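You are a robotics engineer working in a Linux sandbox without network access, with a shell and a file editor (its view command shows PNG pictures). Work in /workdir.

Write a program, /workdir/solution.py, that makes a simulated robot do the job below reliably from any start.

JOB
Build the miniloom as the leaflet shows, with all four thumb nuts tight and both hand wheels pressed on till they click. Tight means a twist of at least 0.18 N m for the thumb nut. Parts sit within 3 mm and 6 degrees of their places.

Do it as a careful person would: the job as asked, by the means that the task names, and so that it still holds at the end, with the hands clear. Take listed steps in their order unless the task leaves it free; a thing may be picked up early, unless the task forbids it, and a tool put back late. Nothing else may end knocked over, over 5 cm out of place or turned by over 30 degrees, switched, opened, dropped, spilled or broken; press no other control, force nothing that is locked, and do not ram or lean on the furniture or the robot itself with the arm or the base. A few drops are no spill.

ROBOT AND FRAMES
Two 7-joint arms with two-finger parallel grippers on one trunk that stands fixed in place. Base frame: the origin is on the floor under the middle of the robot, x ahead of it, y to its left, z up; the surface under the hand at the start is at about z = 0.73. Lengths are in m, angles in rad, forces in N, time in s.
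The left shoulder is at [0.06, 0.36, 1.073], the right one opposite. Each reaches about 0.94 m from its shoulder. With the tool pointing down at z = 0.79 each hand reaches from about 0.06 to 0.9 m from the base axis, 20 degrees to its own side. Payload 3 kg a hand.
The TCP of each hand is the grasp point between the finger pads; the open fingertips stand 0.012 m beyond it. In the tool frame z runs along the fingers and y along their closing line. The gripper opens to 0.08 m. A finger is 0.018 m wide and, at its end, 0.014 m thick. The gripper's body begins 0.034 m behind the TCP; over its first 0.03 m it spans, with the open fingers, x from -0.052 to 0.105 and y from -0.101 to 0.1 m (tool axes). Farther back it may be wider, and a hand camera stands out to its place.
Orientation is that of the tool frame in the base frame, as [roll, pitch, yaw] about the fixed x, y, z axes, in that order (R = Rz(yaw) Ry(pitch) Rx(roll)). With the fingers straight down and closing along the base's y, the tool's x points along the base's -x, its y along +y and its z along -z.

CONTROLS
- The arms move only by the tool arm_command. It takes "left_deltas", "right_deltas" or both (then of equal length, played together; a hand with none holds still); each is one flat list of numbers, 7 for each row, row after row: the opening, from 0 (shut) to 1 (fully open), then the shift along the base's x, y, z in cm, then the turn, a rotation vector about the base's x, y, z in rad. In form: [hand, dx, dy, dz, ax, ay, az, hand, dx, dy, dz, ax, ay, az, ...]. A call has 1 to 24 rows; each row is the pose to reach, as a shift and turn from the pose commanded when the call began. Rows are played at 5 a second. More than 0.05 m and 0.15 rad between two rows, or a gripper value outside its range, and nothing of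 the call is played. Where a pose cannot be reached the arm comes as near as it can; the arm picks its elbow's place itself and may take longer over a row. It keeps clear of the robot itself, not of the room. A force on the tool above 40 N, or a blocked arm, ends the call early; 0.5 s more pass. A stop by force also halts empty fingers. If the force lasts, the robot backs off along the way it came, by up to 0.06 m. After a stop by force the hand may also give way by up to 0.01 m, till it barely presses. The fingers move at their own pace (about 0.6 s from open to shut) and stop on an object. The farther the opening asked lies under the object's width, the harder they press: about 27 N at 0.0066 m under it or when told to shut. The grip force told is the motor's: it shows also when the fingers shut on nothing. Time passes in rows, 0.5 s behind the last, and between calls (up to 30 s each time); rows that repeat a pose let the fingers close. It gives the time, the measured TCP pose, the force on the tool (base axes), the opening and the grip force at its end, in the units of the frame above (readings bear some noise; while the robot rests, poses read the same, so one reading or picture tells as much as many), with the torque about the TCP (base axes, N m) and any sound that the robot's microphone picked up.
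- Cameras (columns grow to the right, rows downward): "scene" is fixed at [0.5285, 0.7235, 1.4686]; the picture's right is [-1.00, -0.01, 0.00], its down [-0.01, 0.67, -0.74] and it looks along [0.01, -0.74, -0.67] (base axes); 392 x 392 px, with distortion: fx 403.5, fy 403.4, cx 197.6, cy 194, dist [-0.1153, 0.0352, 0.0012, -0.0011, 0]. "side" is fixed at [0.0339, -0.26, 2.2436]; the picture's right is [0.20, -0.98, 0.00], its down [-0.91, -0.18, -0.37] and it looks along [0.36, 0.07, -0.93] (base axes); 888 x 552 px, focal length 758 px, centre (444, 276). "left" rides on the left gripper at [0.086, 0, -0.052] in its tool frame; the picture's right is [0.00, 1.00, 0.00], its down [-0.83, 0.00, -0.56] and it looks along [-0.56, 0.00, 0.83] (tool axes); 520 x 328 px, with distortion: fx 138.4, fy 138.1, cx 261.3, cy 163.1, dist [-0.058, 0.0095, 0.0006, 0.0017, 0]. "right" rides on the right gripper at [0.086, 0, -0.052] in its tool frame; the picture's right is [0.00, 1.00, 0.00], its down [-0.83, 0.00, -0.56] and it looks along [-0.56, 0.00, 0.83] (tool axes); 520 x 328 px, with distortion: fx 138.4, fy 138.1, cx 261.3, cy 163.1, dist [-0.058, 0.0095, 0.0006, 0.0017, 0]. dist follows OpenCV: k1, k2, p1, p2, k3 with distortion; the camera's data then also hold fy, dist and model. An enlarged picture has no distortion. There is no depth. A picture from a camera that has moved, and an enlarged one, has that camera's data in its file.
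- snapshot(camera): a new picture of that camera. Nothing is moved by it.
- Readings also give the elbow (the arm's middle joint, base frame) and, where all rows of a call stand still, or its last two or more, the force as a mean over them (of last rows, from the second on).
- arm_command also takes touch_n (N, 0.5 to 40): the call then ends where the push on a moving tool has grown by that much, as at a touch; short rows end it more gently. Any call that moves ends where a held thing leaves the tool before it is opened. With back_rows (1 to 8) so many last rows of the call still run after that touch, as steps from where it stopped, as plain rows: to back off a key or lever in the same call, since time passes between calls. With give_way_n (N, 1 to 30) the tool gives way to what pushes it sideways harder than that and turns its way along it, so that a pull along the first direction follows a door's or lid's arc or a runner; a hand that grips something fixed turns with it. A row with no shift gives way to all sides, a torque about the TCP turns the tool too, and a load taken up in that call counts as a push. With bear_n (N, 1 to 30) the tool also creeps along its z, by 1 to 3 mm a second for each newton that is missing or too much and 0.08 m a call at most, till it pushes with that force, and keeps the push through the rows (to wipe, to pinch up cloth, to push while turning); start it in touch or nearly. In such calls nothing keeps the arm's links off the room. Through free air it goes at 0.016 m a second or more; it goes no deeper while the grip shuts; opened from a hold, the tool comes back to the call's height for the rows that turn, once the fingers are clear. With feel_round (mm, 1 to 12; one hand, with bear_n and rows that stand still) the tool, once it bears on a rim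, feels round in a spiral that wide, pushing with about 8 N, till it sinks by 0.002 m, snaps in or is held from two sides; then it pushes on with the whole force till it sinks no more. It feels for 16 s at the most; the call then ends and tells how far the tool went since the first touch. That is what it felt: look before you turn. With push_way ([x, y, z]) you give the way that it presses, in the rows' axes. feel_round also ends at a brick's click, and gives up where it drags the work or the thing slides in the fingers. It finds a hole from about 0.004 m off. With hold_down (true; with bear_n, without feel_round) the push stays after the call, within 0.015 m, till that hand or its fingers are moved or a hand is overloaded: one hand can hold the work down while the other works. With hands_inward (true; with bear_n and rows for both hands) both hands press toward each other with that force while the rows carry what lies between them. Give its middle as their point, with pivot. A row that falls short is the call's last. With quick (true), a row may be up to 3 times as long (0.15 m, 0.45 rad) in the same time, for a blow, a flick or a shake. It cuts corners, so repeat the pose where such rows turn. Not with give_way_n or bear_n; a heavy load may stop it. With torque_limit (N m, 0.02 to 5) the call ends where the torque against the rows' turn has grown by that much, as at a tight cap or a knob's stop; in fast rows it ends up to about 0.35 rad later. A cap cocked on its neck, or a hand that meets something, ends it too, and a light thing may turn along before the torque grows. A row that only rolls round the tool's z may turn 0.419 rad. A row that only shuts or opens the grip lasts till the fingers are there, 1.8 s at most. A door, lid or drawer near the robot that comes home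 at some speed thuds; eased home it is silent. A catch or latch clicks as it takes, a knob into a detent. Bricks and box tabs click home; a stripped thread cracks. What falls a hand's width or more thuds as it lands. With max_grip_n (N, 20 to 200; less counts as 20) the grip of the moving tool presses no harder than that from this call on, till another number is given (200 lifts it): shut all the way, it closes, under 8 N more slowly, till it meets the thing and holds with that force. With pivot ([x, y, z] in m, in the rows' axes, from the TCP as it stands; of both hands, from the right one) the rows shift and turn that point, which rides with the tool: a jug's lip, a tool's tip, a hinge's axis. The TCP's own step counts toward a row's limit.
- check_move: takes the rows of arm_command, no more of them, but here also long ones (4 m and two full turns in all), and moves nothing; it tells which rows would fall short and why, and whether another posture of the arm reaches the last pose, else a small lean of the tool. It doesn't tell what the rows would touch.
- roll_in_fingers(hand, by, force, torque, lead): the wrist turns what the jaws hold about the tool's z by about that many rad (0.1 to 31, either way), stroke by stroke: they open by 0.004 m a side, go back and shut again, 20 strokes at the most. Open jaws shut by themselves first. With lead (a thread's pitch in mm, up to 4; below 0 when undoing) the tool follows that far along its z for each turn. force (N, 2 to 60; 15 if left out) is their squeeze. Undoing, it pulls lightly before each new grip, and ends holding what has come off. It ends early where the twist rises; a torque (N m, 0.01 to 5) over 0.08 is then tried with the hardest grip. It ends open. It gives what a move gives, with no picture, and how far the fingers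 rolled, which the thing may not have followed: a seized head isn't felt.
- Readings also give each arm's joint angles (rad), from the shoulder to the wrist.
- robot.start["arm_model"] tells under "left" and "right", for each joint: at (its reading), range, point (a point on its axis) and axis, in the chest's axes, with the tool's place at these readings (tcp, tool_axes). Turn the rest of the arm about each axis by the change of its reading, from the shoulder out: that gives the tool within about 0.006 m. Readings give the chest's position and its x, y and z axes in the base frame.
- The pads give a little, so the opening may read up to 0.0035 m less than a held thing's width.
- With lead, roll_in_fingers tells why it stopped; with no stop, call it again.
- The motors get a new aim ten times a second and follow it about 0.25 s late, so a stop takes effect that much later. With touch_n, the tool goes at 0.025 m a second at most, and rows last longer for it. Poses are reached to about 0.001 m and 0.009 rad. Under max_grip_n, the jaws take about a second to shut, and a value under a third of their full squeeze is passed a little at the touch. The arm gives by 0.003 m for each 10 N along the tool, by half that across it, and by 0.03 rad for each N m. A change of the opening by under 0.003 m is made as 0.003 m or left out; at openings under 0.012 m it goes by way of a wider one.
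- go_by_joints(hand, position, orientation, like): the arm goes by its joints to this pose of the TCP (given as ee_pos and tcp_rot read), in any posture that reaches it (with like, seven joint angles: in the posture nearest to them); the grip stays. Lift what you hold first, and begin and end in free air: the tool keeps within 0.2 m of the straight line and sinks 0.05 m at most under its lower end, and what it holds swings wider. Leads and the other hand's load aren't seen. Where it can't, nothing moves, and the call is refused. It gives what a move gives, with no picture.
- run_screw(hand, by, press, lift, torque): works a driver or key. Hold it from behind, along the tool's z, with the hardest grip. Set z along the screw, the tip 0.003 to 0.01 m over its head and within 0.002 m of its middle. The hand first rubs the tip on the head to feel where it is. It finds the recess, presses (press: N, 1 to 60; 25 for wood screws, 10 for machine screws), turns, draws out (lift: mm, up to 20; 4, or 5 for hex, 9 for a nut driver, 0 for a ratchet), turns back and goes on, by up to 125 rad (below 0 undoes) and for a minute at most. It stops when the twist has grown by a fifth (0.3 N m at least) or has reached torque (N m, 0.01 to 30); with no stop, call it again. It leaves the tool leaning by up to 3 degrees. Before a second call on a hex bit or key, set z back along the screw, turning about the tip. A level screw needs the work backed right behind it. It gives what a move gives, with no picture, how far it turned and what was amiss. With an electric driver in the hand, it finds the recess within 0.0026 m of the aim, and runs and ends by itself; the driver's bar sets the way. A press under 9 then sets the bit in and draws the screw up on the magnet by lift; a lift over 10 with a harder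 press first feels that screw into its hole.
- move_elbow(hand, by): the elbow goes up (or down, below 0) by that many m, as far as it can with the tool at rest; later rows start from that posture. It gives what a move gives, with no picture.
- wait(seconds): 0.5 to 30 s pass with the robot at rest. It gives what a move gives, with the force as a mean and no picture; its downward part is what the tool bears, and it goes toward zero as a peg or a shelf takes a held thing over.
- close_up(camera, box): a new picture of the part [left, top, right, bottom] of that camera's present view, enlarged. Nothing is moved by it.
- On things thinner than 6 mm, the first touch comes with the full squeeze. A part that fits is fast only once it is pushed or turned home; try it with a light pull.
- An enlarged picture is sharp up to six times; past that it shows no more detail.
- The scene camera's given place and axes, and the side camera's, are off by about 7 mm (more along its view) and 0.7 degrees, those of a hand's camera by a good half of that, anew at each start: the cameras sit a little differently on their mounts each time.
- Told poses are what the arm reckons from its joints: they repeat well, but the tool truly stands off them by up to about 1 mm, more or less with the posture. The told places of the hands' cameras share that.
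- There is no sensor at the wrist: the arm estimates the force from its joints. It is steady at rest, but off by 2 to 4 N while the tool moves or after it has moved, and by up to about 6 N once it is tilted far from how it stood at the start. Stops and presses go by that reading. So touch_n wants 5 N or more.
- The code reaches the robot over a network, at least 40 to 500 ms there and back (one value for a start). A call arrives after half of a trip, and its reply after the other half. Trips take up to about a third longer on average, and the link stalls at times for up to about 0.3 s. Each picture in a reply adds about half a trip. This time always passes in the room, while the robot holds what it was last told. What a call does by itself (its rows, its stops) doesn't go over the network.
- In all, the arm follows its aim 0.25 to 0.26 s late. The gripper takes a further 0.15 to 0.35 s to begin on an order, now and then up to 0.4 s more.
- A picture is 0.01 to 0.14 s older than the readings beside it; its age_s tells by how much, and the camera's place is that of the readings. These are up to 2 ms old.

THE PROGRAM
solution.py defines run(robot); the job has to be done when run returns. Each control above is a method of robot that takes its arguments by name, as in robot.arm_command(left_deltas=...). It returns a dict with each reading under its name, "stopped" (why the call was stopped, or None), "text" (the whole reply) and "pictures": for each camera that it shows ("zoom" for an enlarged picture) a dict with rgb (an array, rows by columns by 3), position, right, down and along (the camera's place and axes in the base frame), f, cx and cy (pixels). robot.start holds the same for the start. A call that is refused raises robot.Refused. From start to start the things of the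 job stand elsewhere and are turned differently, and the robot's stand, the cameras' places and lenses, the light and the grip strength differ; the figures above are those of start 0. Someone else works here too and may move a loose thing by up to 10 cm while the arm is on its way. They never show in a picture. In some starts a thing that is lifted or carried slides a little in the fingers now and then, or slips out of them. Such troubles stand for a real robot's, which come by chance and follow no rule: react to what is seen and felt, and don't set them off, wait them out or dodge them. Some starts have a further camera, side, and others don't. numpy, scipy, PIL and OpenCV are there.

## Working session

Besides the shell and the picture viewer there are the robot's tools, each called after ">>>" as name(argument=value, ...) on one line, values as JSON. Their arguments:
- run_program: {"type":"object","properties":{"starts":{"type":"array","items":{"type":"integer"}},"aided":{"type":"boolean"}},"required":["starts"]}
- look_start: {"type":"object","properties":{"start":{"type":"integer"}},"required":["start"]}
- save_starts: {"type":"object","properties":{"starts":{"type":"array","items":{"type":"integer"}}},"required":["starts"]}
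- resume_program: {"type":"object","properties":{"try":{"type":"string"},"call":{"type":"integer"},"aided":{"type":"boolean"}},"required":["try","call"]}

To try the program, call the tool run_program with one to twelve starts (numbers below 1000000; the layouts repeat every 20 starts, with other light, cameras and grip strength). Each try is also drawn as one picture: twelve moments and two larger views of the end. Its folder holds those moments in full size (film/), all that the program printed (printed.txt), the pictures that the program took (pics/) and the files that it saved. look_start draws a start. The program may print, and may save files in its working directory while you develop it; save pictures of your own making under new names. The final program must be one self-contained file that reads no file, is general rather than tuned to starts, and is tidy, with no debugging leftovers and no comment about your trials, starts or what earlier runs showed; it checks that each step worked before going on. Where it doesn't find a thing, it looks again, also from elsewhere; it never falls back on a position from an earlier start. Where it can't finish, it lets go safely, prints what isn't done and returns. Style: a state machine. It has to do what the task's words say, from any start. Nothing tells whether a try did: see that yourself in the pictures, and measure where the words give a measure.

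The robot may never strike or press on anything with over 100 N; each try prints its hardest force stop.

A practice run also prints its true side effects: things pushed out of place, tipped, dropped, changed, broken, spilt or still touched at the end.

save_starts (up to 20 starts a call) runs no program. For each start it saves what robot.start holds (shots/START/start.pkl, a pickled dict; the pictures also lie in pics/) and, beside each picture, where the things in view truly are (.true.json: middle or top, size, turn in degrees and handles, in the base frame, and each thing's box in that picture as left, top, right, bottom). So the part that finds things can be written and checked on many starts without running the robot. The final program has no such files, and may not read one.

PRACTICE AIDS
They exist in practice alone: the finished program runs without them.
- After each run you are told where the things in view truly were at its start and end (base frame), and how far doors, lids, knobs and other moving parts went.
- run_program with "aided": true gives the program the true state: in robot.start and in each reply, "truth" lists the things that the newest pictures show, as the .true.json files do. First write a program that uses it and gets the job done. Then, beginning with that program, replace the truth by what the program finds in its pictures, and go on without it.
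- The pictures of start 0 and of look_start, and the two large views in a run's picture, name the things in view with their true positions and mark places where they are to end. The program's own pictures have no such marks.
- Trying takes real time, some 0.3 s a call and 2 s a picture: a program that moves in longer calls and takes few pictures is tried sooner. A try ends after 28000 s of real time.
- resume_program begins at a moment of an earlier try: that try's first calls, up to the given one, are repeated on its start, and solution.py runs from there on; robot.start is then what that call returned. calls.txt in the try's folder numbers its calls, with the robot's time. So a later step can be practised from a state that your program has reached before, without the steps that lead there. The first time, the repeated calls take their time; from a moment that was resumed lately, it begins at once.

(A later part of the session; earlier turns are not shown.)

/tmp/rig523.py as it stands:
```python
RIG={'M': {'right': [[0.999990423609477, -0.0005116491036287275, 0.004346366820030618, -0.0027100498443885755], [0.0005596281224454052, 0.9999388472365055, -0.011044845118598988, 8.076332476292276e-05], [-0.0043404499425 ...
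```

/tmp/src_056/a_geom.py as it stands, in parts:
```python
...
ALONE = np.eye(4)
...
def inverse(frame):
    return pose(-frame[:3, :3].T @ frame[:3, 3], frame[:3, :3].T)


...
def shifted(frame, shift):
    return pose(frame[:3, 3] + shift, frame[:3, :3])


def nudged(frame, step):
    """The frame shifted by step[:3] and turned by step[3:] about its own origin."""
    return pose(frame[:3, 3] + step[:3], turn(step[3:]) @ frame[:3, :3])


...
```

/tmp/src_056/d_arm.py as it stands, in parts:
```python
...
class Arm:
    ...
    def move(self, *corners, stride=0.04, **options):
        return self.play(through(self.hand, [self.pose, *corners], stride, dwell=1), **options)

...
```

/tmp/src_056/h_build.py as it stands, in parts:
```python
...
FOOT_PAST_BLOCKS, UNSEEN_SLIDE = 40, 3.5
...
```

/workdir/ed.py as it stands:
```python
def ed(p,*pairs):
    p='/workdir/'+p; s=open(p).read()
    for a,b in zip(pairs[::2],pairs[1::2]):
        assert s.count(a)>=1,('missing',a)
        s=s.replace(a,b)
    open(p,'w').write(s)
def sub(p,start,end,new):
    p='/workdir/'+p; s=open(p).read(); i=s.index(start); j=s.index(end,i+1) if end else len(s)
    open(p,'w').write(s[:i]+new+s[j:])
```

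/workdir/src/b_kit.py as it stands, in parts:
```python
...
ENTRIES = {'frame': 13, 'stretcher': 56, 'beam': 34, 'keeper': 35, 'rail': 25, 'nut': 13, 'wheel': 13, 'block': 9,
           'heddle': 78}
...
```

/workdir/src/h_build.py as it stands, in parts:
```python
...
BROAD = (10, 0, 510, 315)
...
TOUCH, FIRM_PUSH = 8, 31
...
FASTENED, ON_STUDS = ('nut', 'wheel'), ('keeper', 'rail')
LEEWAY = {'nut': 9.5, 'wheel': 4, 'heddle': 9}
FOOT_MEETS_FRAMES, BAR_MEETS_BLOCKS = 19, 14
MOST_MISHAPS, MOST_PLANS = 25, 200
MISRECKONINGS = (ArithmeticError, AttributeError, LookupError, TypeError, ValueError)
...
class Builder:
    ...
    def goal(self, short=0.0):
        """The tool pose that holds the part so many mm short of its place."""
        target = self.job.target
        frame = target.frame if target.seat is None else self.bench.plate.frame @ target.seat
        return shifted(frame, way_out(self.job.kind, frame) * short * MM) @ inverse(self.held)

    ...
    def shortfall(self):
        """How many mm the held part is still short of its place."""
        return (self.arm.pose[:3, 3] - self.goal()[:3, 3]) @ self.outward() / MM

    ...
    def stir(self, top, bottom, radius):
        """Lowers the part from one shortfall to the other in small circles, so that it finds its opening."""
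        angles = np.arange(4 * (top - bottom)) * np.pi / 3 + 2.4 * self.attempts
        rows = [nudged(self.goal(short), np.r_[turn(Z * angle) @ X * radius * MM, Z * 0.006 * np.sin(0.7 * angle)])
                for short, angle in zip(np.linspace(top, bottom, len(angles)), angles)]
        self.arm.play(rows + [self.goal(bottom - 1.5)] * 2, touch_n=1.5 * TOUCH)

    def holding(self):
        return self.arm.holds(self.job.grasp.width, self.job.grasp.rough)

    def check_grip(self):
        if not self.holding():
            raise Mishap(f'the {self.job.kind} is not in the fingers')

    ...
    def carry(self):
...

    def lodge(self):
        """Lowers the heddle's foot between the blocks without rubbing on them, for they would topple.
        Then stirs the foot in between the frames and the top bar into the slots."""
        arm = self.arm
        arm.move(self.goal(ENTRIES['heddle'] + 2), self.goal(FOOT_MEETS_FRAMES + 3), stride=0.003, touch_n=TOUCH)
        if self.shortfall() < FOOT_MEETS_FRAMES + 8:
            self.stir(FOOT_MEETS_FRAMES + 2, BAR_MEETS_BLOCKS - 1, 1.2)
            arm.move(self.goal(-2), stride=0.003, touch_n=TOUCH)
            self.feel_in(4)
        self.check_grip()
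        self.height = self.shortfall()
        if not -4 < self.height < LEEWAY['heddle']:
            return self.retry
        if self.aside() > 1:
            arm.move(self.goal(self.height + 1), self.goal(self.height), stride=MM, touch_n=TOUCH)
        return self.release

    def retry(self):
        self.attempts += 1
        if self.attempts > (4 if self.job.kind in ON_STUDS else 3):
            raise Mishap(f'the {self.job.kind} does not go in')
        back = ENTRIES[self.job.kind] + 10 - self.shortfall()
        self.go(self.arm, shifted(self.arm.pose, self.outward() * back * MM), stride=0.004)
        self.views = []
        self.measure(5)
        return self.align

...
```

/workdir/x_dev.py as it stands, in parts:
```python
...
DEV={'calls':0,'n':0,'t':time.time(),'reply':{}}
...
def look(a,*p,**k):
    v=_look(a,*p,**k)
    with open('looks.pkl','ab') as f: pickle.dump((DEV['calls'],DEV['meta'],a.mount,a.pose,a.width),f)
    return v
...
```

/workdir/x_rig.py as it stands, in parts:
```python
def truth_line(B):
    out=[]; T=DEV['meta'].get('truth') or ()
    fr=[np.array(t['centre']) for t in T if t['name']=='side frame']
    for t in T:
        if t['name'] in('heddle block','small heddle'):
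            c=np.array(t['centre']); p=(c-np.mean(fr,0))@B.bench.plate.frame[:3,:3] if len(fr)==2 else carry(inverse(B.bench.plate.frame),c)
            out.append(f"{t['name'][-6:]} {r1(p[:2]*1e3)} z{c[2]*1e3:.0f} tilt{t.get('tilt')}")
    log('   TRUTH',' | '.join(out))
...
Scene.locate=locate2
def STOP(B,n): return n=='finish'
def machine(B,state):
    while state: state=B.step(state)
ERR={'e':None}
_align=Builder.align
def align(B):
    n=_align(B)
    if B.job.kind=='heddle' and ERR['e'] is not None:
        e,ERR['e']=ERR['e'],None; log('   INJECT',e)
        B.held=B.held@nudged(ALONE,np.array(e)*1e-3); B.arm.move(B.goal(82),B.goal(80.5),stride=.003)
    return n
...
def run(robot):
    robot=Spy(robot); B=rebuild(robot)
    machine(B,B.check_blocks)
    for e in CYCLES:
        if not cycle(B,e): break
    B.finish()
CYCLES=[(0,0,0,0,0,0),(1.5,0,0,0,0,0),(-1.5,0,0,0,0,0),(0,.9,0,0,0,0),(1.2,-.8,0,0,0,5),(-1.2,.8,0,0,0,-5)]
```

```bash
cd /workdir && python3 - <<'E'
from ed import *
h='src/h_build.py'
sub(h,"    def lodge(self):","    def retry(self):",'''    def lodge(self):
        """Lowers the heddle between the blocks without rubbing on them, for they would topple. Where its foot jams
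        between the frames or its bar misses a slot, the hand yields as it is pushed and stirs the heddle on."""
        arm = self.arm
        arm.move(self.goal(ENTRIES['heddle'] + 2), self.goal(-2), stride=0.003, touch_n=TOUCH)
        for _ in range(3):
            height = round(self.shortfall())
            if not IN_SLOTS < height < FOOT_PAST_BLOCKS or not self.holding():
                break
            self.held = shifted(self.held, carry(inverse(arm.pose), self.goal(self.shortfall())[:3, 3]))
            arm.move(self.goal(height + 3), stride=0.003)
            self.stir(height + 2, height - 3, 1.2)
            arm.move(self.goal(-2), stride=0.003, touch_n=TOUCH)
        self.check_grip()
        return self.release if -4 < self.shortfall() < IN_SLOTS + 1 else self.retry

''')
ed(h,"LEEWAY = {'nut': 9.5, 'wheel': 4, 'heddle': 9}\nFOOT_MEETS_FRAMES, BAR_MEETS_BLOCKS = 19, 14\n","LEEWAY = {'nut': 9.5, 'wheel': 4}\nFOOT_PAST_BLOCKS, IN_SLOTS = 30, 8\n")
ed('x_rig.py',"def STOP(B,n): return n=='finish'\n","""def STOP(B,n):
    if n=='centre' and ERR.get('quick'):
        B.arm.look(BROAD); truth_line(B)
        return all(t.get('tilt',0)<3 and t['centre'][2]<.849 and t['centre'][2]>.83 for t in DEV['meta']['truth'] if t['name'] in('heddle block','small heddle'))
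    return n=='finish'
""","    for e in CYCLES:\n","    ERR['quick']=True\n    for e in CYCLES:\n",
"B.held=B.held@nudged(ALONE,np.array(e)*1e-3);","F=B.goal()@B.held; sg=np.sign(F[1,0]); B.held=B.held@nudged(ALONE,-np.array(e)*1e-3*(sg,sg,1,sg,sg,1));")
sub('x_rig.py',"CYCLES=",None,"""CYCLES=[(0,0,0,0,0,0),(1.2,0,0,0,0,0),(2,0,0,0,0,0),(-2,0,0,0,0,0),(-3,0,0,0,0,0),(0,1.3,0,0,0,0),(0,-1.3,0,0,0,0),(0,0,0,0,0,12),(0,0,0,0,20,0),(0,0,0,0,-20,0),
(1.5,1,0,0,0,-6),(-2,-1,0,0,0,6),(2.8,0,0,0,0,0),(-3,0,0,0,-45,0),(3,0,0,0,25,0),(1,0,0,12,0,0)]
""")
E
./build.sh; python3 lint.py; ./build.sh x_dev.py /tmp/rig523.py x_rig.py
```

```text
undefined set() unused set()
self? set() long [] 2352
```

>>> resume_program(try="056_start523", call=864, aided=true)

```text
start 523: the program ran to its end; ended at 3291 s after 798 calls; force stops 0; side effects: none; picture: runs/058_start523/film.png
truly, at the start (base frame, m): side frame middle [0.43, 0.245, 0.79], turned -90.0 degrees; keeper strip middle [0.423, 0.294, 0.735], turned -88.0 degrees; cross rail middle [0.42, 0.349, 0.736], turned 2.0 degrees; loom beam middle [0.523, 0.418, 0.743], turned -87.0 degrees; heddle block middle [0.229, 0.077, 0.76], turned -54.0 degrees; side frame middle [0.43, -0.115, 0.79], turned -90.0 degrees; keeper strip middle [0.389, -0.167, 0.735], turned -91.0 degrees; cross rail middle [0.383, -0.217, 0.736], turned -7.0 degrees; loom beam middle [0.524, -0.287, 0.743], turned -90.0 degrees; heddle block middle [0.245, -0.237, 0.76], turned -139.0 degrees; stretcher middle [0.43, 0.468, 0.747], turned 0.0 degrees; small heddle middle [0.43, -0.338, 0.773], turned 0.0 degrees; thumb nut middle [0.226, 0.2, 0.736], turned 171.0 degrees; thumb nut middle [0.26, 0.314, 0.736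], turned 122.0 degrees; hand wheel middle [0.25, 0.44, 0.761], turned 90.0 degrees; thumb nut middle [0.326, -0.284, 0.736], turned 105.0 degrees
truly, at the end (base frame, m): side frame middle [0.404, 0.159, 0.794], turned -93.0 degrees; keeper strip middle [0.404, 0.158, 0.821], turned 87.0 degrees; cross rail middle [0.292, 0.074, 0.832], turned -92.0 degrees; loom beam middle [0.334, 0.067, 0.795], turned -3.0 degrees; heddle block middle [0.396, -0.021, 0.847], turned -93.0 degrees; side frame middle [0.396, -0.021, 0.794], turned -93.0 degrees; keeper strip middle [0.396, -0.021, 0.821], turned 87.0 degrees; cross rail middle [0.507, 0.064, 0.832], turned 87.0 degrees; loom beam middle [0.464, 0.061, 0.795], turned -3.0 degrees; heddle block middle [0.405, 0.159, 0.847], turned 87.0 degrees; stretcher middle [0.4, 0.07, 0.775], turned -93.0 degrees; small heddle middle [0.401, 0.069, 0.841], turned 87.0 degrees; thumb nut middle [0.503, -0.026, 0.844], turned 83.0 degrees; thumb nut middle [0.288, -0.016, 0.844], turned -17.0 degrees; hand wheel middle [0.346, 0.049, 0.76], turned 167.0 degrees; thumb nut middle [0.512, 0.154, 0.844], turned -163.0 degrees
check: a block is no longer in its place
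check: a block is no longer in its place
check: the heddle is not where it was put
check: the heddle is not where it was put
The miniloom is built.
```

```bash
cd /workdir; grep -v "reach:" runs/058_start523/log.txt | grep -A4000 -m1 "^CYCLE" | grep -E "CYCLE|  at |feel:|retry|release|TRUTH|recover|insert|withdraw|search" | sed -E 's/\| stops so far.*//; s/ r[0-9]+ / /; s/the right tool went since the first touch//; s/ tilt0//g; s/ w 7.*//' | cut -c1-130
```

```text
CYCLE (0, 0, 0, 0, 0, 0)
      at [0.6, -1.3, 18.5]
      at [1.4, -0.8, 17.6]
      at [1.5, 0.1, 17.9]
      at [0.9, -0.4, 17.2]
      at [1.0, -0.1, 17.7]
      at [0.1, 0.1, 17.6]
      at [0.4, 0.2, 14.3]
208 t2116 retry short 14.3 err [0.4, 0.2, 0.0, 1.2, -3.3, -5.9] F [1.3, -1.5, 3.8]
      at [0.5, 0.1, 13.9]
      at [0.3, 0.1, 13.7]
      at [0.5, 2.5, 10.8]
      at [-0.9, 0.5, 9.0]
224 t2158 release short 9.0 err [-0.9, 0.5, 0.0, -9.3, -3.1, -2.6] F [0.6, -0.2, 0.6]
   TRUTH  block [1.0, -89.1] z848 tilt1 |  block [-0.1, 90.1] z848 tilt1 | heddle [1.4, 2.1] z848 tilt5
   TRUTH  block [0.9, -89.2] z848 tilt1 |  block [-0.1, 89.9] z848 tilt1 | heddle [1.3, 1.9] z848 tilt5
254 t2206 search 
      at [-0.1, 0.2, 1.8]
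281 t2259 release short 1.8 err [-0.1, 0.2, 0.0, -3.4, 2.4, -3.3] F [0.5, -0.5, 0.4]
   TRUTH  block [1.0, -90.1] z847 |  block [1.0, 90.2] z847 | heddle [0.5, 0.0] z841
CYCLE (1.2, 0, 0, 0, 0, 0)
      at [0.1, -1.8, 20.2]
      at [0.6, -0.4, 19.1]
      at [0.9, -1.2, 17.9]
310 t2314 release short 0.6 err [-0.4, 0.6, 0.0, -8.5, -0.8, -5.0] F [-1.3, -1.3, 6.9]
   TRUTH  block [1.0, -89.1] z847 |  block [1.0, 90.2] z847 | heddle [1.5, 0.1] z841
CYCLE (2, 0, 0, 0, 0, 0)
      at [0.1, -1.5, 25.6]
      at [0.6, -0.5, 20.6]
      at [0.1, -2.1, 16.6]
      at [0.9, 0.3, 16.8]
      at [1.0, -1.3, 14.4]
338 t2366 retry short 14.4 err [1.0, -1.3, 0.0, 7.3, 6.2, 5.0] F [1.6, -3.6, 1.6]
345 t2382 release short 0.0 err [0.3, 0.5, 0.0, 9.8, 1.6, 5.4] F [-2.0, -1.7, 7.1]
   TRUTH  block [1.0, -90.1] z847 |  block [-0.0, 90.1] z847 | heddle [0.5, -1.0] z841
CYCLE (-2, 0, 0, 0, 0, 0)
      at [0.0, 1.1, 0.5]
364 t2413 release short 0.5 err [0.0, 1.1, 0.0, 1.5, -4.3, 1.2] F [0.0, -1.4, 5.4]
   TRUTH  block [0.9, -89.1] z847 |  block [1.0, 90.2] z847 | heddle [1.5, 0.1] z841
CYCLE (-3, 0, 0, 0, 0, 0)
383 t2443 release short 0.3 err [0.2, 0.3, 0.0, -4.9, -0.7, 1.7] F [0.4, -1.9, 6.9]
   TRUTH  block [1.0, -90.1] z847 |  block [1.0, 90.2] z847 | heddle [0.6, -2.0] z841
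CYCLE (0, 1.3, 0, 0, 0, 0)
      at [-0.1, -1.4, 18.2]
      at [0.6, -0.9, 16.5]
      at [1.0, -1.1, 16.0]
      at [0.0, 0.8, 0.6]
409 t2489 release short 0.6 err [0.0, 0.8, -0.0, -9.7, -3.1, 3.8] F [1.1, -3.3, 3.1]
   TRUTH  block [0.1, -90.6] z847 |  block [-0.0, 89.6] z847 | heddle [0.6, -1.5] z841
CYCLE (0, -1.3, 0, 0, 0, 0)
      at [0.4, -1.1, 19.3]
      at [-0.1, 0.1, 14.8]
      at [-0.5, 0.3, 1.1]
435 t2535 release short 1.1 err [-0.5, 0.3, 0.0, -2.0, -3.7, -1.7] F [1.0, -2.5, 4.3]
   TRUTH  block [1.0, -89.6] z847 |  block [1.0, 89.7] z847 | heddle [0.5, -0.5] z841
CYCLE (0, 0, 0, 0, 0, 12)
      at [0.3, -1.2, 18.9]
458 t2573 release short 0.5 err [-0.3, 1.0, 0.0, -1.2, -1.4, -3.7] F [-0.7, -2.8, 7.0]
   TRUTH  block [0.9, -89.6] z847 |  block [0.1, 89.6] z847 | heddle [0.5, 0.5] z841
CYCLE (0, 0, 0, 0, 20, 0)
477 t2604 release short 0.3 err [0.4, 0.8, 0.0, 5.3, 1.2, -1.5] F [0.2, -3.2, 7.3]
   TRUTH  block [0.9, -89.6] z847 |  block [1.1, 89.7] z847 | heddle [1.4, 1.6] z841
CYCLE (0, 0, 0, 0, -20, 0)
      at [0.2, -1.0, 20.1]
      at [1.1, -1.0, 18.9]
      at [1.6, -1.2, 18.3]
      at [0.3, -0.1, 12.2]
      at [0.4, -2.3, 7.3]
506 t2656 release short 7.3 err [0.4, -2.3, 0.0, -1.6, 0.1, -0.2] F [2.1, -7.7, 4.4]
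   TRUTH  block [-0.0, -90.1] z848 |  block [0.1, 89.1] z848 tilt1 | heddle [1.6, -1.9] z848 tilt4
   TRUTH  block [-0.1, -90.1] z848 |  block [-0.1, 89.1] z848 tilt1 | heddle [1.5, -2.0] z848 tilt4
535 t2703 search 
546 t2723 search 
555 t2758 search 
567 t2796 search 
577 t2831 search 
586 t2864 search 
596 t2900 search 
      at [-0.1, -0.2, 1.8]
621 t2967 release short 1.8 err [-0.1, -0.2, 0.0, -5.0, -0.1, 1.7] F [-1.7, -0.7, 1.1]
   TRUTH  block [1.0, -90.1] z847 |  block [1.1, 89.2] z847 | heddle [0.5, -1.0] z841
CYCLE (1.5, 1, 0, 0, 0, -6)
      at [0.7, -1.9, 19.4]
      at [0.7, -0.5, 18.8]
      at [0.9, -1.3, 17.6]
650 t3022 release short 0.5 err [-0.3, 0.0, 0.0, -11.9, 1.1, -0.6] F [0.4, -3.5, 7.1]
   TRUTH  block [1.0, -90.1] z847 |  block [1.0, 90.2] z847 | heddle [0.6, -2.0] z841
CYCLE (-2, -1, 0, 0, 0, 6)
      at [0.6, 2.4, 12.9]
      at [0.3, 3.5, 8.9]
      at [-0.3, 0.8, 8.9]
      at [-0.1, -2.1, -0.0]
680 t3078 release short -0.0 err [-0.1, -2.1, 0.0, -1.9, 1.5, 1.1] F [-0.6, -1.0, 2.7]
   TRUTH  block [-0.5, -89.6] z847 |  block [0.5, 89.6] z847 | heddle [-0.1, 2.5] z841
CYCLE (2.8, 0, 0, 0, 0, 0)
      at [0.6, -1.6, 22.9]
      at [0.2, -0.6, 21.9]
      at [0.3, -1.9, 20.1]
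      at [0.6, -0.4, 12.6]
      at [-1.0, 1.1, 1.1]
708 t3130 release short 1.1 err [-1.0, 1.1, 0.0, -1.7, 1.6, 0.4] F [2.1, 0.7, 4.0]
   TRUTH  block [0.5, -90.1] z847 |  block [0.5, 89.1] z847 | heddle [1.0, 0.1] z841
CYCLE (-3, 0, 0, 0, -45, 0)
      at [0.8, -2.1, 13.9]
      at [-0.4, 1.2, 1.3]
731 t3169 release short 1.3 err [-0.4, 1.2, 0.0, 2.2, -8.5, 0.3] F [2.3, 0.7, 4.2]
   TRUTH  block [0.4, -90.1] z847 |  block [0.6, 90.1] z847 | heddle [1.1, -2.9] z841
CYCLE (3, 0, 0, 0, 25, 0)
      at [0.7, -1.0, 22.3]
      at [0.9, -1.0, 21.0]
      at [1.1, -1.1, 20.7]
      at [0.3, -0.3, 14.5]
      at [0.4, -0.2, 13.3]
      at [0.4, -0.3, 13.3]
759 t3221 retry short 13.3 err [0.4, -0.3, 0.0, 5.4, 4.7, 3.9] F [1.0, -1.9, 3.4]
766 t3238 release short -0.3 err [-0.1, 0.7, 0.0, 2.9, 0.1, -0.2] F [-0.4, -1.9, 6.3]
   TRUTH  block [0.5, -90.1] z847 |  block [0.5, 90.1] z847 | heddle [0.9, 1.0] z841
CYCLE (1, 0, 0, 12, 0, 0)
      at [0.5, -1.0, 20.1]
      at [0.8, -0.8, 19.2]
      at [0.8, -1.1, 18.5]
      at [-0.6, 0.5, 0.5]
791 t3283 release short 0.5 err [-0.6, 0.5, 0.0, -10.3, -7.0, -0.0] F [-0.5, -1.5, 3.4]
   TRUTH  block [0.4, -90.1] z847 |  block [0.6, 90.1] z847 | heddle [1.0, 0.0] z841
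```

```bash
cd /workdir && ls -la && cat build.sh && wc -l src/* && diff -r /tmp/src_056 src | head -400
```

```text
total 356
drwxr-xr-x   8 agent agent   4096 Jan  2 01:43 .
drwxr-xr-x  22 root  root    4096 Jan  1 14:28 ..
drwxr-xr-x   2 agent agent   4096 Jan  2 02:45 __pycache__
-rwxr-xr-x   1 agent agent     92 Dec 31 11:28 build.sh
-rw-r--r--   1 agent agent    778 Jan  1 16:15 cm.py
-rw-r--r--   1 agent agent   4516 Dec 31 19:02 dev.py
-rw-r--r--   1 agent agent    353 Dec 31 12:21 ed.py
-rwxr-xr-x   1 agent agent    408 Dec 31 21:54 f.sh
-rw-r--r--   1 agent agent    722 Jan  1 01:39 ins.py
-rw-r--r--   1 agent agent   1625 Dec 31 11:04 lay.py
-rwxr-xr-x   1 agent agent    364 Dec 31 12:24 lg.sh
-rw-r--r--   1 agent agent   1704 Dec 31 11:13 lib0.py
-rw-r--r--   1 agent agent   1062 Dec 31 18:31 lint.py
-rw-r--r--   1 agent agent   4001 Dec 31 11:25 m2.py
-rw-r--r--   1 agent agent   2632 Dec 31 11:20 meas.py
-rw-r--r--   1 agent agent    735 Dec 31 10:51 mont.py
-rw-r--r--   1 agent agent    457 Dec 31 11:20 mounts0.pkl
-rwxr-xr-x   1 agent agent    287 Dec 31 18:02 par.sh
drwxr-xr-x   2 agent agent   4096 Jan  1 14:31 pics
-rw-r--r--   1 agent agent   1058 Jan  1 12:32 plain.py
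-rwxr-xr-x   1 agent agent    339 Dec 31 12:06 res.sh
drwxr-xr-x 241 agent agent  12288 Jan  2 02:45 runs
drwxr-xr-x 122 agent agent   4096 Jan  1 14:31 shots
-rw-r--r--   1 agent agent 131278 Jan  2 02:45 solution.py
drwxr-xr-x   2 agent agent   4096 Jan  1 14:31 src
drwxr-xr-x   3 agent agent   4096 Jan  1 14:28 start0
-rw-r--r--   1 agent agent    715 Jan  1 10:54 t_cal.py
-rw-r--r--   1 agent agent   2127 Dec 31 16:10 t_col.py
-rw-r--r--   1 agent agent   1265 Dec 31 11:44 t_det.py
-rw-r--r--   1 agent agent   1842 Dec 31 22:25 t_drop.py
-rw-r--r--   1 agent agent   1601 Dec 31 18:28 t_fall.py
-rw-r--r--   1 agent agent   1848 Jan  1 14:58 t_fall2.py
-rw-r--r--   1 agent agent   1391 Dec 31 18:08 t_find.py
-rw-r--r--   1 agent agent   1248 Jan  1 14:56 t_flat.py
-rw-r--r--   1 agent agent   1375 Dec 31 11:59 t_plan.py
-rw-r--r--   1 agent agent    926 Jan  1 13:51 t_reg.py
-rw-r--r--   1 agent agent    732 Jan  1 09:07 t_surv.py
-rw-r--r--   1 agent agent    943 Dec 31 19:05 t_why.py
-rw-r--r--   1 agent agent    190 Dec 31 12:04 tp.sh
-rw-r--r--   1 agent agent    415 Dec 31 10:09 tr.py
-rw-r--r--   1 agent agent    768 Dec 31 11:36 x_a0.py
-rw-r--r--   1 agent agent    700 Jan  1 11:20 x_calt.py
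-rw-r--r--   1 agent agent   6681 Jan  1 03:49 x_dev.py
-rw-r--r--   1 agent agent    820 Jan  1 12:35 x_drop.py
-rw-r--r--   1 agent agent   3203 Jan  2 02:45 x_rig.py
-rw-r--r--   1 agent agent   1887 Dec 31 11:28 x_survey.py
-rw-r--r--   1 agent agent   1783 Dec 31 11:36 x_t.py
#!/bin/bash
cd /workdir; cat src/*.py "$@" > solution.py; python3 -m py_compile solution.py
   184 src/a_geom.py
   110 src/b_kit.py
   201 src/c_vision.py
   158 src/d_arm.py
   134 src/e_bench.py
   474 src/f_plan.py
   364 src/g_find.py
   726 src/h_build.py
  2351 total
diff -r /tmp/src_056/b_kit.py src/b_kit.py
72,74c72,74
< # How far short of its seat a part first meets the loom, and where it meets it again.
< ENTRIES = {'frame': (13,), 'stretcher': (56,), 'beam': (34,), 'keeper': (35,), 'rail': (25,), 'nut': (13,),
<            'wheel': (13,), 'block': (9,), 'heddle': (78, 14)}
---
> # How far short of its seat a part first meets the loom.
> ENTRIES = {'frame': 13, 'stretcher': 56, 'beam': 34, 'keeper': 35, 'rail': 25, 'nut': 13, 'wheel': 13, 'block': 9,
>            'heddle': 78}
diff -r /tmp/src_056/h_build.py src/h_build.py
12,13c12,13
< LEEWAY = {'nut': 9.5, 'wheel': 4, 'heddle': 5.5}
< FOOT_PAST_BLOCKS, UNSEEN_SLIDE = 40, 3.5
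---
> LEEWAY = {'nut': 9.5, 'wheel': 4}
> FOOT_PAST_BLOCKS, IN_SLOTS = 30, 8
31c31
<         self.views, self.entries, self.flaws = [], [], []
---
>         self.views, self.flaws = [], []
147,150d146
<     def guided(self):
<         """Whether the heddle's foot is past the blocks, where the loom itself keeps the heddle upright."""
<         return self.job.kind == 'heddle' and self.job.target.seat is not None and self.shortfall() < FOOT_PAST_BLOCKS
< 
152c148
<         """Finds the held part in a new picture, which it returns. A guided heddle is too hidden for that."""
---
>         """Finds the held part in a new picture, which it returns."""
160,161c156
<         if not self.guided():
<             self.held = fit_held(part, self.held, arm.pose, [view], self.bench.fitted).frame
---
>         self.held = fit_held(part, self.held, arm.pose, [view], self.bench.fitted).frame
189a185,191
>     def stir(self, top, bottom, radius):
>         """Lowers the part from one shortfall to the other in small circles, so that it finds its opening."""
>         angles = np.arange(4 * (top - bottom)) * np.pi / 3 + 2.4 * self.attempts
>         rows = [nudged(self.goal(short), np.r_[turn(Z * angle) @ X * radius * MM, Z * 0.006 * np.sin(0.7 * angle)])
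>                 for short, angle in zip(np.linspace(top, bottom, len(angles)), angles)]
>         self.arm.play(rows + [self.goal(bottom - 1.5)] * 2, touch_n=1.5 * TOUCH)
> 
292c294
<         clear = ENTRIES[job.kind][0] + 10
---
>         clear = ENTRIES[job.kind] + 10
447c449
<         self.entries, self.attempts, self.arm.sounds = list(ENTRIES[job.kind]), 0, ''
---
>         self.attempts, self.arm.sounds = 0, ''
476c478
<         hover = self.goal(self.entries[0] + 22)
---
>         hover = self.goal(ENTRIES[self.job.kind] + 22)
525c527
<         hover = self.entries[0] + 5
---
>         hover = ENTRIES[self.job.kind] + 5
532c534
<         return self.thread if self.job.kind in ON_STUDS else self.insert
---
>         return self.thread if self.job.kind in ON_STUDS else self.lodge if self.job.kind == 'heddle' else self.insert
536,541c538,539
<         arm, part, entry = self.arm, self.job.part, self.entries[0]
<         radius = (1.2, 1.2, 1.8, 0.8, 1.5)[self.attempts] * MM
<         angles = np.arange(20) * np.pi / 3 + 2.4 * self.attempts
<         stir = [nudged(self.goal(short), np.r_[turn(Z * angle) @ X * radius, Z * 0.006 * np.sin(0.7 * angle)])
<                 for short, angle in zip(np.linspace(entry + 1, entry - 4, len(angles)), angles)]
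<         arm.play(stir + [self.goal(entry - 5.5)] * 2, touch_n=1.5 * TOUCH)
---
>         arm, part, entry = self.arm, self.job.part, ENTRIES[self.job.kind]
>         self.stir(entry + 1, entry - 4, (1.2, 1.2, 1.8, 0.8, 1.5)[self.attempts])
551,557c549,553
<         """Lowers the part to its next entry or its seat. The heddle is not rubbed on a block, which would topple."""
<         arm, kind, entry = self.arm, self.job.kind, self.entries[0]
<         depth, leeway = self.entries[1] + 5 if self.entries[1:] else -2, LEEWAY.get(kind, 3)
<         arm.move(self.goal(entry + 2), self.goal(depth), stride=0.003, touch_n=TOUCH)
<         if kind != 'heddle' or self.guided():
<             self.feel_in(max(depth, 0) + leeway)
<         leeway += UNSEEN_SLIDE * (kind == 'heddle')
---
>         """Brings the part to its seat, feeling for the opening if it meets a rim."""
>         arm, kind = self.arm, self.job.kind
>         leeway = LEEWAY.get(kind, 3)
>         arm.move(self.goal(ENTRIES[kind] + 2), self.goal(-2), stride=0.003, touch_n=TOUCH)
>         self.feel_in(leeway)
563,564c559
<         astray = self.aside() > 3.5 + self.attempts / 2 + 2 * (kind == 'heddle')
<         if astray or not -4 - 5 * (kind == 'wheel') < self.height < max(depth, 0) + leeway:
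---
>         if self.aside() > 3.5 + self.attempts / 2 or not -4 - 5 * (kind == 'wheel') < self.height < leeway:
568,571c563,580
<         if kind == 'heddle' and self.height < leeway and self.aside() > 1:
<             arm.move(self.goal(self.height + 1), self.goal(self.height), stride=MM, touch_n=TOUCH)
<         self.entries, self.attempts, self.proofs = self.entries[1:], 0, 0
<         return self.align if self.height > leeway else {'nut': self.screw, 'wheel': self.press}.get(kind, self.release)
---
>         self.attempts = self.proofs = 0
>         return {'nut': self.screw, 'wheel': self.press}.get(kind, self.release)
> 
>     def lodge(self):
>         """Lowers the heddle between the blocks without rubbing on them, for they would topple. Where its foot jams
>         between the frames or its bar misses a slot, the hand yields as it is pushed and stirs the heddle on."""
>         arm = self.arm
>         arm.move(self.goal(ENTRIES['heddle'] + 2), self.goal(-2), stride=0.003, touch_n=TOUCH)
>         for _ in range(3):
>             height = round(self.shortfall())
>             if not IN_SLOTS < height < FOOT_PAST_BLOCKS or not self.holding():
>                 break
>             self.held = shifted(self.held, carry(inverse(arm.pose), self.goal(self.shortfall())[:3, 3]))
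>             arm.move(self.goal(height + 3), stride=0.003)
>             self.stir(height + 2, height - 3, 1.2)
>             arm.move(self.goal(-2), stride=0.003, touch_n=TOUCH)
>         self.check_grip()
>         return self.release if -4 < self.shortfall() < IN_SLOTS + 1 else self.retry
577c586
<         back = self.entries[0] + 10 - self.shortfall()
---
>         back = ENTRIES[self.job.kind] + 10 - self.shortfall()
669a679,682
>     def in_place(self, part, views):
>         sighting = self.scene(views, part).locate(part.kind, part.frame, 3)
>         return sighting.fit.quality > 0.62 and part.off(sighting.frame) < (4 if part.seat is None else 2.8)
> 
671,684c684,686
<         """Sees that the part is where it was put, if need be from more sides; with the heddle, the blocks too.
<         Nuts and wheels have shown it by holding."""
<         def in_place(part):
<             sighting = self.scene(views, part).locate(part.kind, part.frame, 3)
<             return sighting.fit.quality > 0.62 and part.off(sighting.frame) < (2.8 if fitted else 4)
< 
<         job, views = self.job, [self.arm.look(WIDE)]
<         fitted, unsure = job.part.seat is not None, [job.part]
<         if fitted:
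<             self.measure_loom(views, 6)
<             unsure = [] if job.kind in FASTENED else self.bench.fitted[-3:] if job.kind == 'heddle' else unsure
<         unsure = [part for part in unsure if not in_place(part)]
<         if fitted and unsure:
<             views = self.look_round(job.part.centre)
---
>         """Sees that the part is where it was put, if need be from more sides. Nuts and wheels have shown it by holding."""
>         part, views = self.job.part, [self.arm.look(WIDE)]
>         if part.seat is not None:
686c688,693
<         for part in [part for part in unsure if not in_place(part)]:
---
>             if part.kind in FASTENED:
>                 return self.unbend
>             if not self.in_place(part, views):
>                 views = self.look_round(part.centre)
>                 self.measure_loom(views, 6)
>         if not self.in_place(part, views):
689,690c696,707
<         if job.kind == 'heddle' and job.part in self.bench.fitted and self.bench.free_seats('block'):
<             self.bench.unseat(job.part)
---
>         return self.check_blocks if part.kind == 'heddle' and self.bench.next_kind() in ('heddle', None) else self.unbend
> 
>     def check_blocks(self):
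>         """Looks from all sides whether the heddle has tipped a block. If so, the heddle has to come out again."""
>         bench, heddle = self.bench, self.job.part
>         views = self.look_round(bench.plate.centre)
>         self.measure_loom(views, 6)
>         for block in [part for part in bench.fitted if part.kind == 'block' and not self.in_place(part, views)]:
>             print('check: a block is no longer in its place')
>             self.lose(block)
>             if heddle in bench.fitted:
>                 bench.unseat(heddle)
```

```bash
cd /workdir && sed -n 1,260p src/h_build.py
```

```text
# ---------------------------------------------------------------- the job, as a state machine

AHEAD = (120, 0, 400, 176)
BROAD = (10, 0, 510, 315)
WIDE = (50, 0, 470, 270)
ALONG = (130, 0, 390, 260)
TOUCH, FIRM_PUSH = 8, 31
TIGHT, THREAD_PITCH, STROKE = 0.21, 1.0, 2.4
FASTENED, ON_STUDS = ('nut', 'wheel'), ('keeper', 'rail')
LEEWAY = {'nut': 9.5, 'wheel': 4}
FOOT_PAST_BLOCKS, IN_SLOTS = 30, 8
MOST_MISHAPS, MOST_PLANS = 25, 200
MISRECKONINGS = (ArithmeticError, AttributeError, LookupError, TypeError, ValueError)


class Mishap(Exception):
    """A step did not work; the machine recovers and plans anew."""


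class Builder:
    """Each state is a method that returns the next state, or None at the end."""

    def __init__(self, robot):
        self.robot = robot
        self.arms = {hand: Arm(robot, hand) for hand in SIDES}
        self.arm = self.bench = self.planner = self.job = None
        self.held, self.taken_at, self.braced = None, None, False
        self.leads, self.guesses, self.doubted, self.examined = [], [], [], []
        self.views, self.flaws = [], []
        self.mishaps = self.plans = self.searches = self.sweeps = self.setbacks = self.attempts = 0
        self.height = self.proofs = 0

    def run(self):
        state = self.find_plate
        while state:
            state = self.step(state)

    def step(self, state):
        try:
            return state()
        except (Mishap, self.robot.Refused) + MISRECKONINGS as mishap:
            print(f'{state.__name__}: {mishap}')
            self.mishaps += 1
            if state == self.finish:
                return None
            return self.recover if self.mishaps < MOST_MISHAPS else self.finish

    # -- helpers

    def route(self, arm, start, goal, held=None):
        part = None if held is None else self.job.part
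        load = [] if held is None else [carry(held, part.shape.skin)]
        return Relief(self.bench.bodies(part)).route(arm.hand, start, goal, load)

    def travel(self, arm, goal, held=None):
        corners = self.route(arm, arm.pose, goal, held) if self.bench else [goal, goal]
        if corners is None:
            raise Mishap('no way leads there')
        self.follow(arm, corners, 0.045 if held is None else 0.03)

    def follow(self, arm, corners, stride):
        arm.raise_elbow()
        self.go(arm, *corners[:-1], stride=stride)
        arm.straighten()
        if length(corners[-1][:3, 3] - arm.pose[:3, 3]) > 3 * MM:
            self.go(arm, corners[-1], stride=0.014)

    @staticmethod
    def go(arm, *corners, **options):
        stopped = arm.move(*corners, **options)
        if stopped:
            raise Mishap(stopped)

    def park(self, arm):
        if length(arm.pose[:3, 3] - PARKED[arm.hand][:3, 3]) > 0.03:
            self.travel(arm, PARKED[arm.hand])

    def take_arm(self, hand):
        self.park(self.arms['left' if hand == 'right' else 'right'])
        self.arm = self.arms[hand]
        return self.arm

    def view_from(self, hand, eye, rotation=DOWN, points=None):
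        """A view, of the points or of all that is below, from that place or from as near to it as the arm reaches."""
        def easily_reached(place):
            way = reach_margin(hand, place) > 0.015 and self.route(arm, arm.pose, place)
            return way and way[-2][2, 3] < TABLE_Z + 0.48

        arm, tool = self.take_arm(hand), pose(eye, rotation) @ at(-86, 0, 52)
        ease = SHOULDERS[hand] + 0.45 * X - tool[:3, 3]
        choices = [shifted(tool, share * ease) for share in np.linspace(0, 1, 30)]
        self.travel(arm, next(filter(easily_reached, choices), choices[-1]))
        return arm.look(AHEAD if points is None else arm.window(points))

    def look_round(self, centre):
        """Views of a place on the table from four sides, well clear of the wall."""
        hand, views = 'left' if centre[1] > 0 else 'right', []
        below = np.array([centre[0], max(centre[1], self.bench.low[1] + 0.17), TABLE_Z])
        for yaw in (0.9, 0.1, -0.8, -1.9):
            swing = turn(Z * yaw * SIDES[hand]) @ turn(Y * -0.15)
            views.append(self.view_from(hand, below + swing @ (-0.07, 0, 0.33), swing @ DOWN))
        return views

    def look_all_over(self, shift):
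        views = []
        for row, y in enumerate((0.42, 0.2, -0.03, -0.27, -0.5)):
            for x, skew in ((-0.13, -0.04), (0.07, 0.04))[::BOTH[row % 2]]:
                eye = self.bench.origin[:3, 3] + (x, y + skew, 0.34) + shift
                views.append(self.view_from('left' if y > 0 else 'right', eye))
        return views

    def scene(self, views, *without):
        return Scene(views, self.bench.table, self.bench.bodies(*without))

    def lose(self, part, *frames):
        """Strikes a part off the bench, to be looked for round its last known pose and at the other poses.
        The heddle may have been knocked aslant on its foot."""
        for parts in (self.bench.loose, self.bench.fitted):
            if part in parts:
                parts.remove(part)
        self.leads.append(part.centre)
        self.guesses += [(part.kind, frame) for frame in frames or [part.frame]]
        if part.kind == 'heddle':
            foot = at(0, 0, -82)
            self.guesses += [('heddle', part.frame @ foot @ pose(rotation=turn(lean * X)) @ inverse(foot))
                             for lean in (0.25, -0.25)]

    def goal(self, short=0.0):
        """The tool pose that holds the part so many mm short of its place."""
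        target = self.job.target
        frame = target.frame if target.seat is None else self.bench.plate.frame @ target.seat
        return shifted(frame, way_out(self.job.kind, frame) * short * MM) @ inverse(self.held)

    def outward(self):
        return unit(self.goal(1)[:3, 3] - self.goal()[:3, 3])

    def shortfall(self):
        """How many mm the held part is still short of its place."""
        return (self.arm.pose[:3, 3] - self.goal()[:3, 3]) @ self.outward() / MM

    def aside(self):
        """How many mm the held part lies beside the way to its place."""
        return length((self.arm.pose - self.goal(self.shortfall()))[:3, 3]) / MM

    def measure_part(self, closely):
        """Finds the held part in a new picture, which it returns."""
        arm, part = self.arm, self.job.part
        self.check_grip()
        part.frame = arm.pose @ self.held
        if closely and part.kind not in LONG_GRIPS:
            view = arm.look(arm.window(np.vstack([part.corners + 0.02 * way for way in (X, -X, Y, -Y, -2 * Z)])))
        else:
            view = arm.look(ALONG if closely else WIDE)
        self.held = fit_held(part, self.held, arm.pose, [view], self.bench.fitted).frame
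        view.blockers.append((part.shape, arm.pose @ self.held))
        return view

    def measure(self, spread):
        """Finds the held part in a new picture, and the loom in all those taken since it was last touched."""
        self.views.append(self.measure_part(bool(self.views)))
        if not self.measure_loom(self.views, spread):
            raise Mishap('the loom is not where it was')
        if length(turn_of((self.held @ self.job.grasp.tool)[:3, :3])) > 0.26:
            self.give_up_hold(f'the {self.job.kind} has turned too far in the fingers')

    def give_up_hold(self, reason):
        self.setbacks = max(self.setbacks, 1)
        raise Mishap(reason)

    def measure_loom(self, views, spread, guess=None):
        loom = fit_loom(self.bench, views, spread, self.bench.plate.frame if guess is None else guess)
        if loom.quality > 0.4:
            self.bench.move_plate(loom.frame)
        return loom.quality > 0.4

    def feel_in(self, enough):
        """While the part rests on a rim and still gets on, feels round for the opening."""
        before = np.inf
        while enough < self.shortfall() < before - 2 and self.holding():
            before = self.shortfall()
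            self.arm.play([self.arm.pose] * 3, bear_n=TOUCH, feel_round=3, push_way=(-self.outward()).tolist())

    def stir(self, top, bottom, radius):
        """Lowers the part from one shortfall to the other in small circles, so that it finds its opening."""
        angles = np.arange(4 * (top - bottom)) * np.pi / 3 + 2.4 * self.attempts
        rows = [nudged(self.goal(short), np.r_[turn(Z * angle) @ X * radius * MM, Z * 0.006 * np.sin(0.7 * angle)])
                for short, angle in zip(np.linspace(top, bottom, len(angles)), angles)]
        self.arm.play(rows + [self.goal(bottom - 1.5)] * 2, touch_n=1.5 * TOUCH)

    def holding(self):
        return self.arm.holds(self.job.grasp.width, self.job.grasp.rough)

    def check_grip(self):
        if not self.holding():
            raise Mishap(f'the {self.job.kind} is not in the fingers')

    # -- getting to know the table

    def find_plate(self):
        arm = self.take_arm('right')
        for place in ((0.52, -0.06, 1.14), (0.45, -0.2, 1.2), (0.45, 0.1, 1.2)):
            self.travel(arm, pose(place + 0.01 * self.mishaps * Y, DOWN))
            plate = find_base(arm.look(BROAD), [])
            if plate is not None:
                self.bench = Bench(plate)
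                return self.calibrate
        raise Mishap('the base plate is not to be seen')

    def calibrate(self):
        """Looks at the plate with each wrist turned four ways and from two sides, to learn how its camera sits."""
        plate, plates = self.bench.plate.frame, []
        for hand in ('right', 'left'):
            views = []
            for yaw, tilt in ((-1.4, 0), (0, 0.25), (0, -0.3), (0.9, 0)):
                swing = turn(Z * yaw * SIDES[hand]) @ turn(Y * tilt)
                views.append(self.view_from(hand, plate[:3, 3] + swing @ (-0.06, 0, 0.25), swing @ DOWN))
            for side in (-0.12, 0.16):
                eye = plate[:3, 3] + (-0.08, side * SIDES[hand], 0.28)
                views.append(self.view_from(hand, eye, points=carry(plate, 1.15 * SHAPES['base'].corners)))
            starts = [shifted(plate, 0.012 * way) for way in (0 * X, X, -X, Y, -Y)]
            agreement, mount, plate = max((fit_mount(views, start) for start in starts), key=lambda found: found[0])
            if agreement < 0.6:
                raise Mishap('the plate does not look the same from all sides')
            self.arm.mount = mount
            plates.append(plate)
        self.bench = Bench(nudged(plates[0], step_between(*plates) / 2))
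        self.planner = Planner(self.bench)
        return self.survey

    def survey(self):
        """Looks over the whole table, from new places each time."""
        bench = self.bench
        views = self.look_all_over(((0, 0, 0), (0.04, -0.1, -0.03), (-0.03, 0.09, -0.03))[self.sweeps % 3])
        self.sweeps += 1
        if all(body.kind != 'leaflet' or body.centre[1] > bench.high[1] for body in bench.fixed):
            bench.fixed.append(find_leaflet(views, bench.origin))
        for upright in (False, True) if bench.loose or bench.fitted else (True,):
            self.leads += find_parts(bench, views, -np.inf, np.inf, bench.rests, upright)
        return self.plan

    def search(self):
        """Looks round a place for missing parts, however they lie."""
        centre = self.leads[0]
        self.leads = [lead for lead in self.leads if length((lead - centre)[:2]) > 0.05]
        views = self.look_round(centre)
        if length((centre - self.bench.plate.centre)[:2]) < 0.2:
            self.measure_loom(views, 6)
        self.searches += 1
        low, high = centre[:2] - 0.28, centre[:2] + 0.28
        for upright in (False, True):
            leads = find_parts(self.bench, views, low, high, self.guesses + self.bench.rests, upright)
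            self.leads += [lead for lead in leads if length((lead - centre)[:2]) > 0.05 and self.searches < 6]
        return self.plan

    def examine_beam(self):
        """Looks closely at both ends of a beam, to be sure which has the long tip."""
        beam = self.examined[-1]
        hand, eye = 'left' if beam.centre[1] > 0 else 'right', np.r_[beam.centre[:2] - (0.05, 0), TABLE_Z + 0.28]
```

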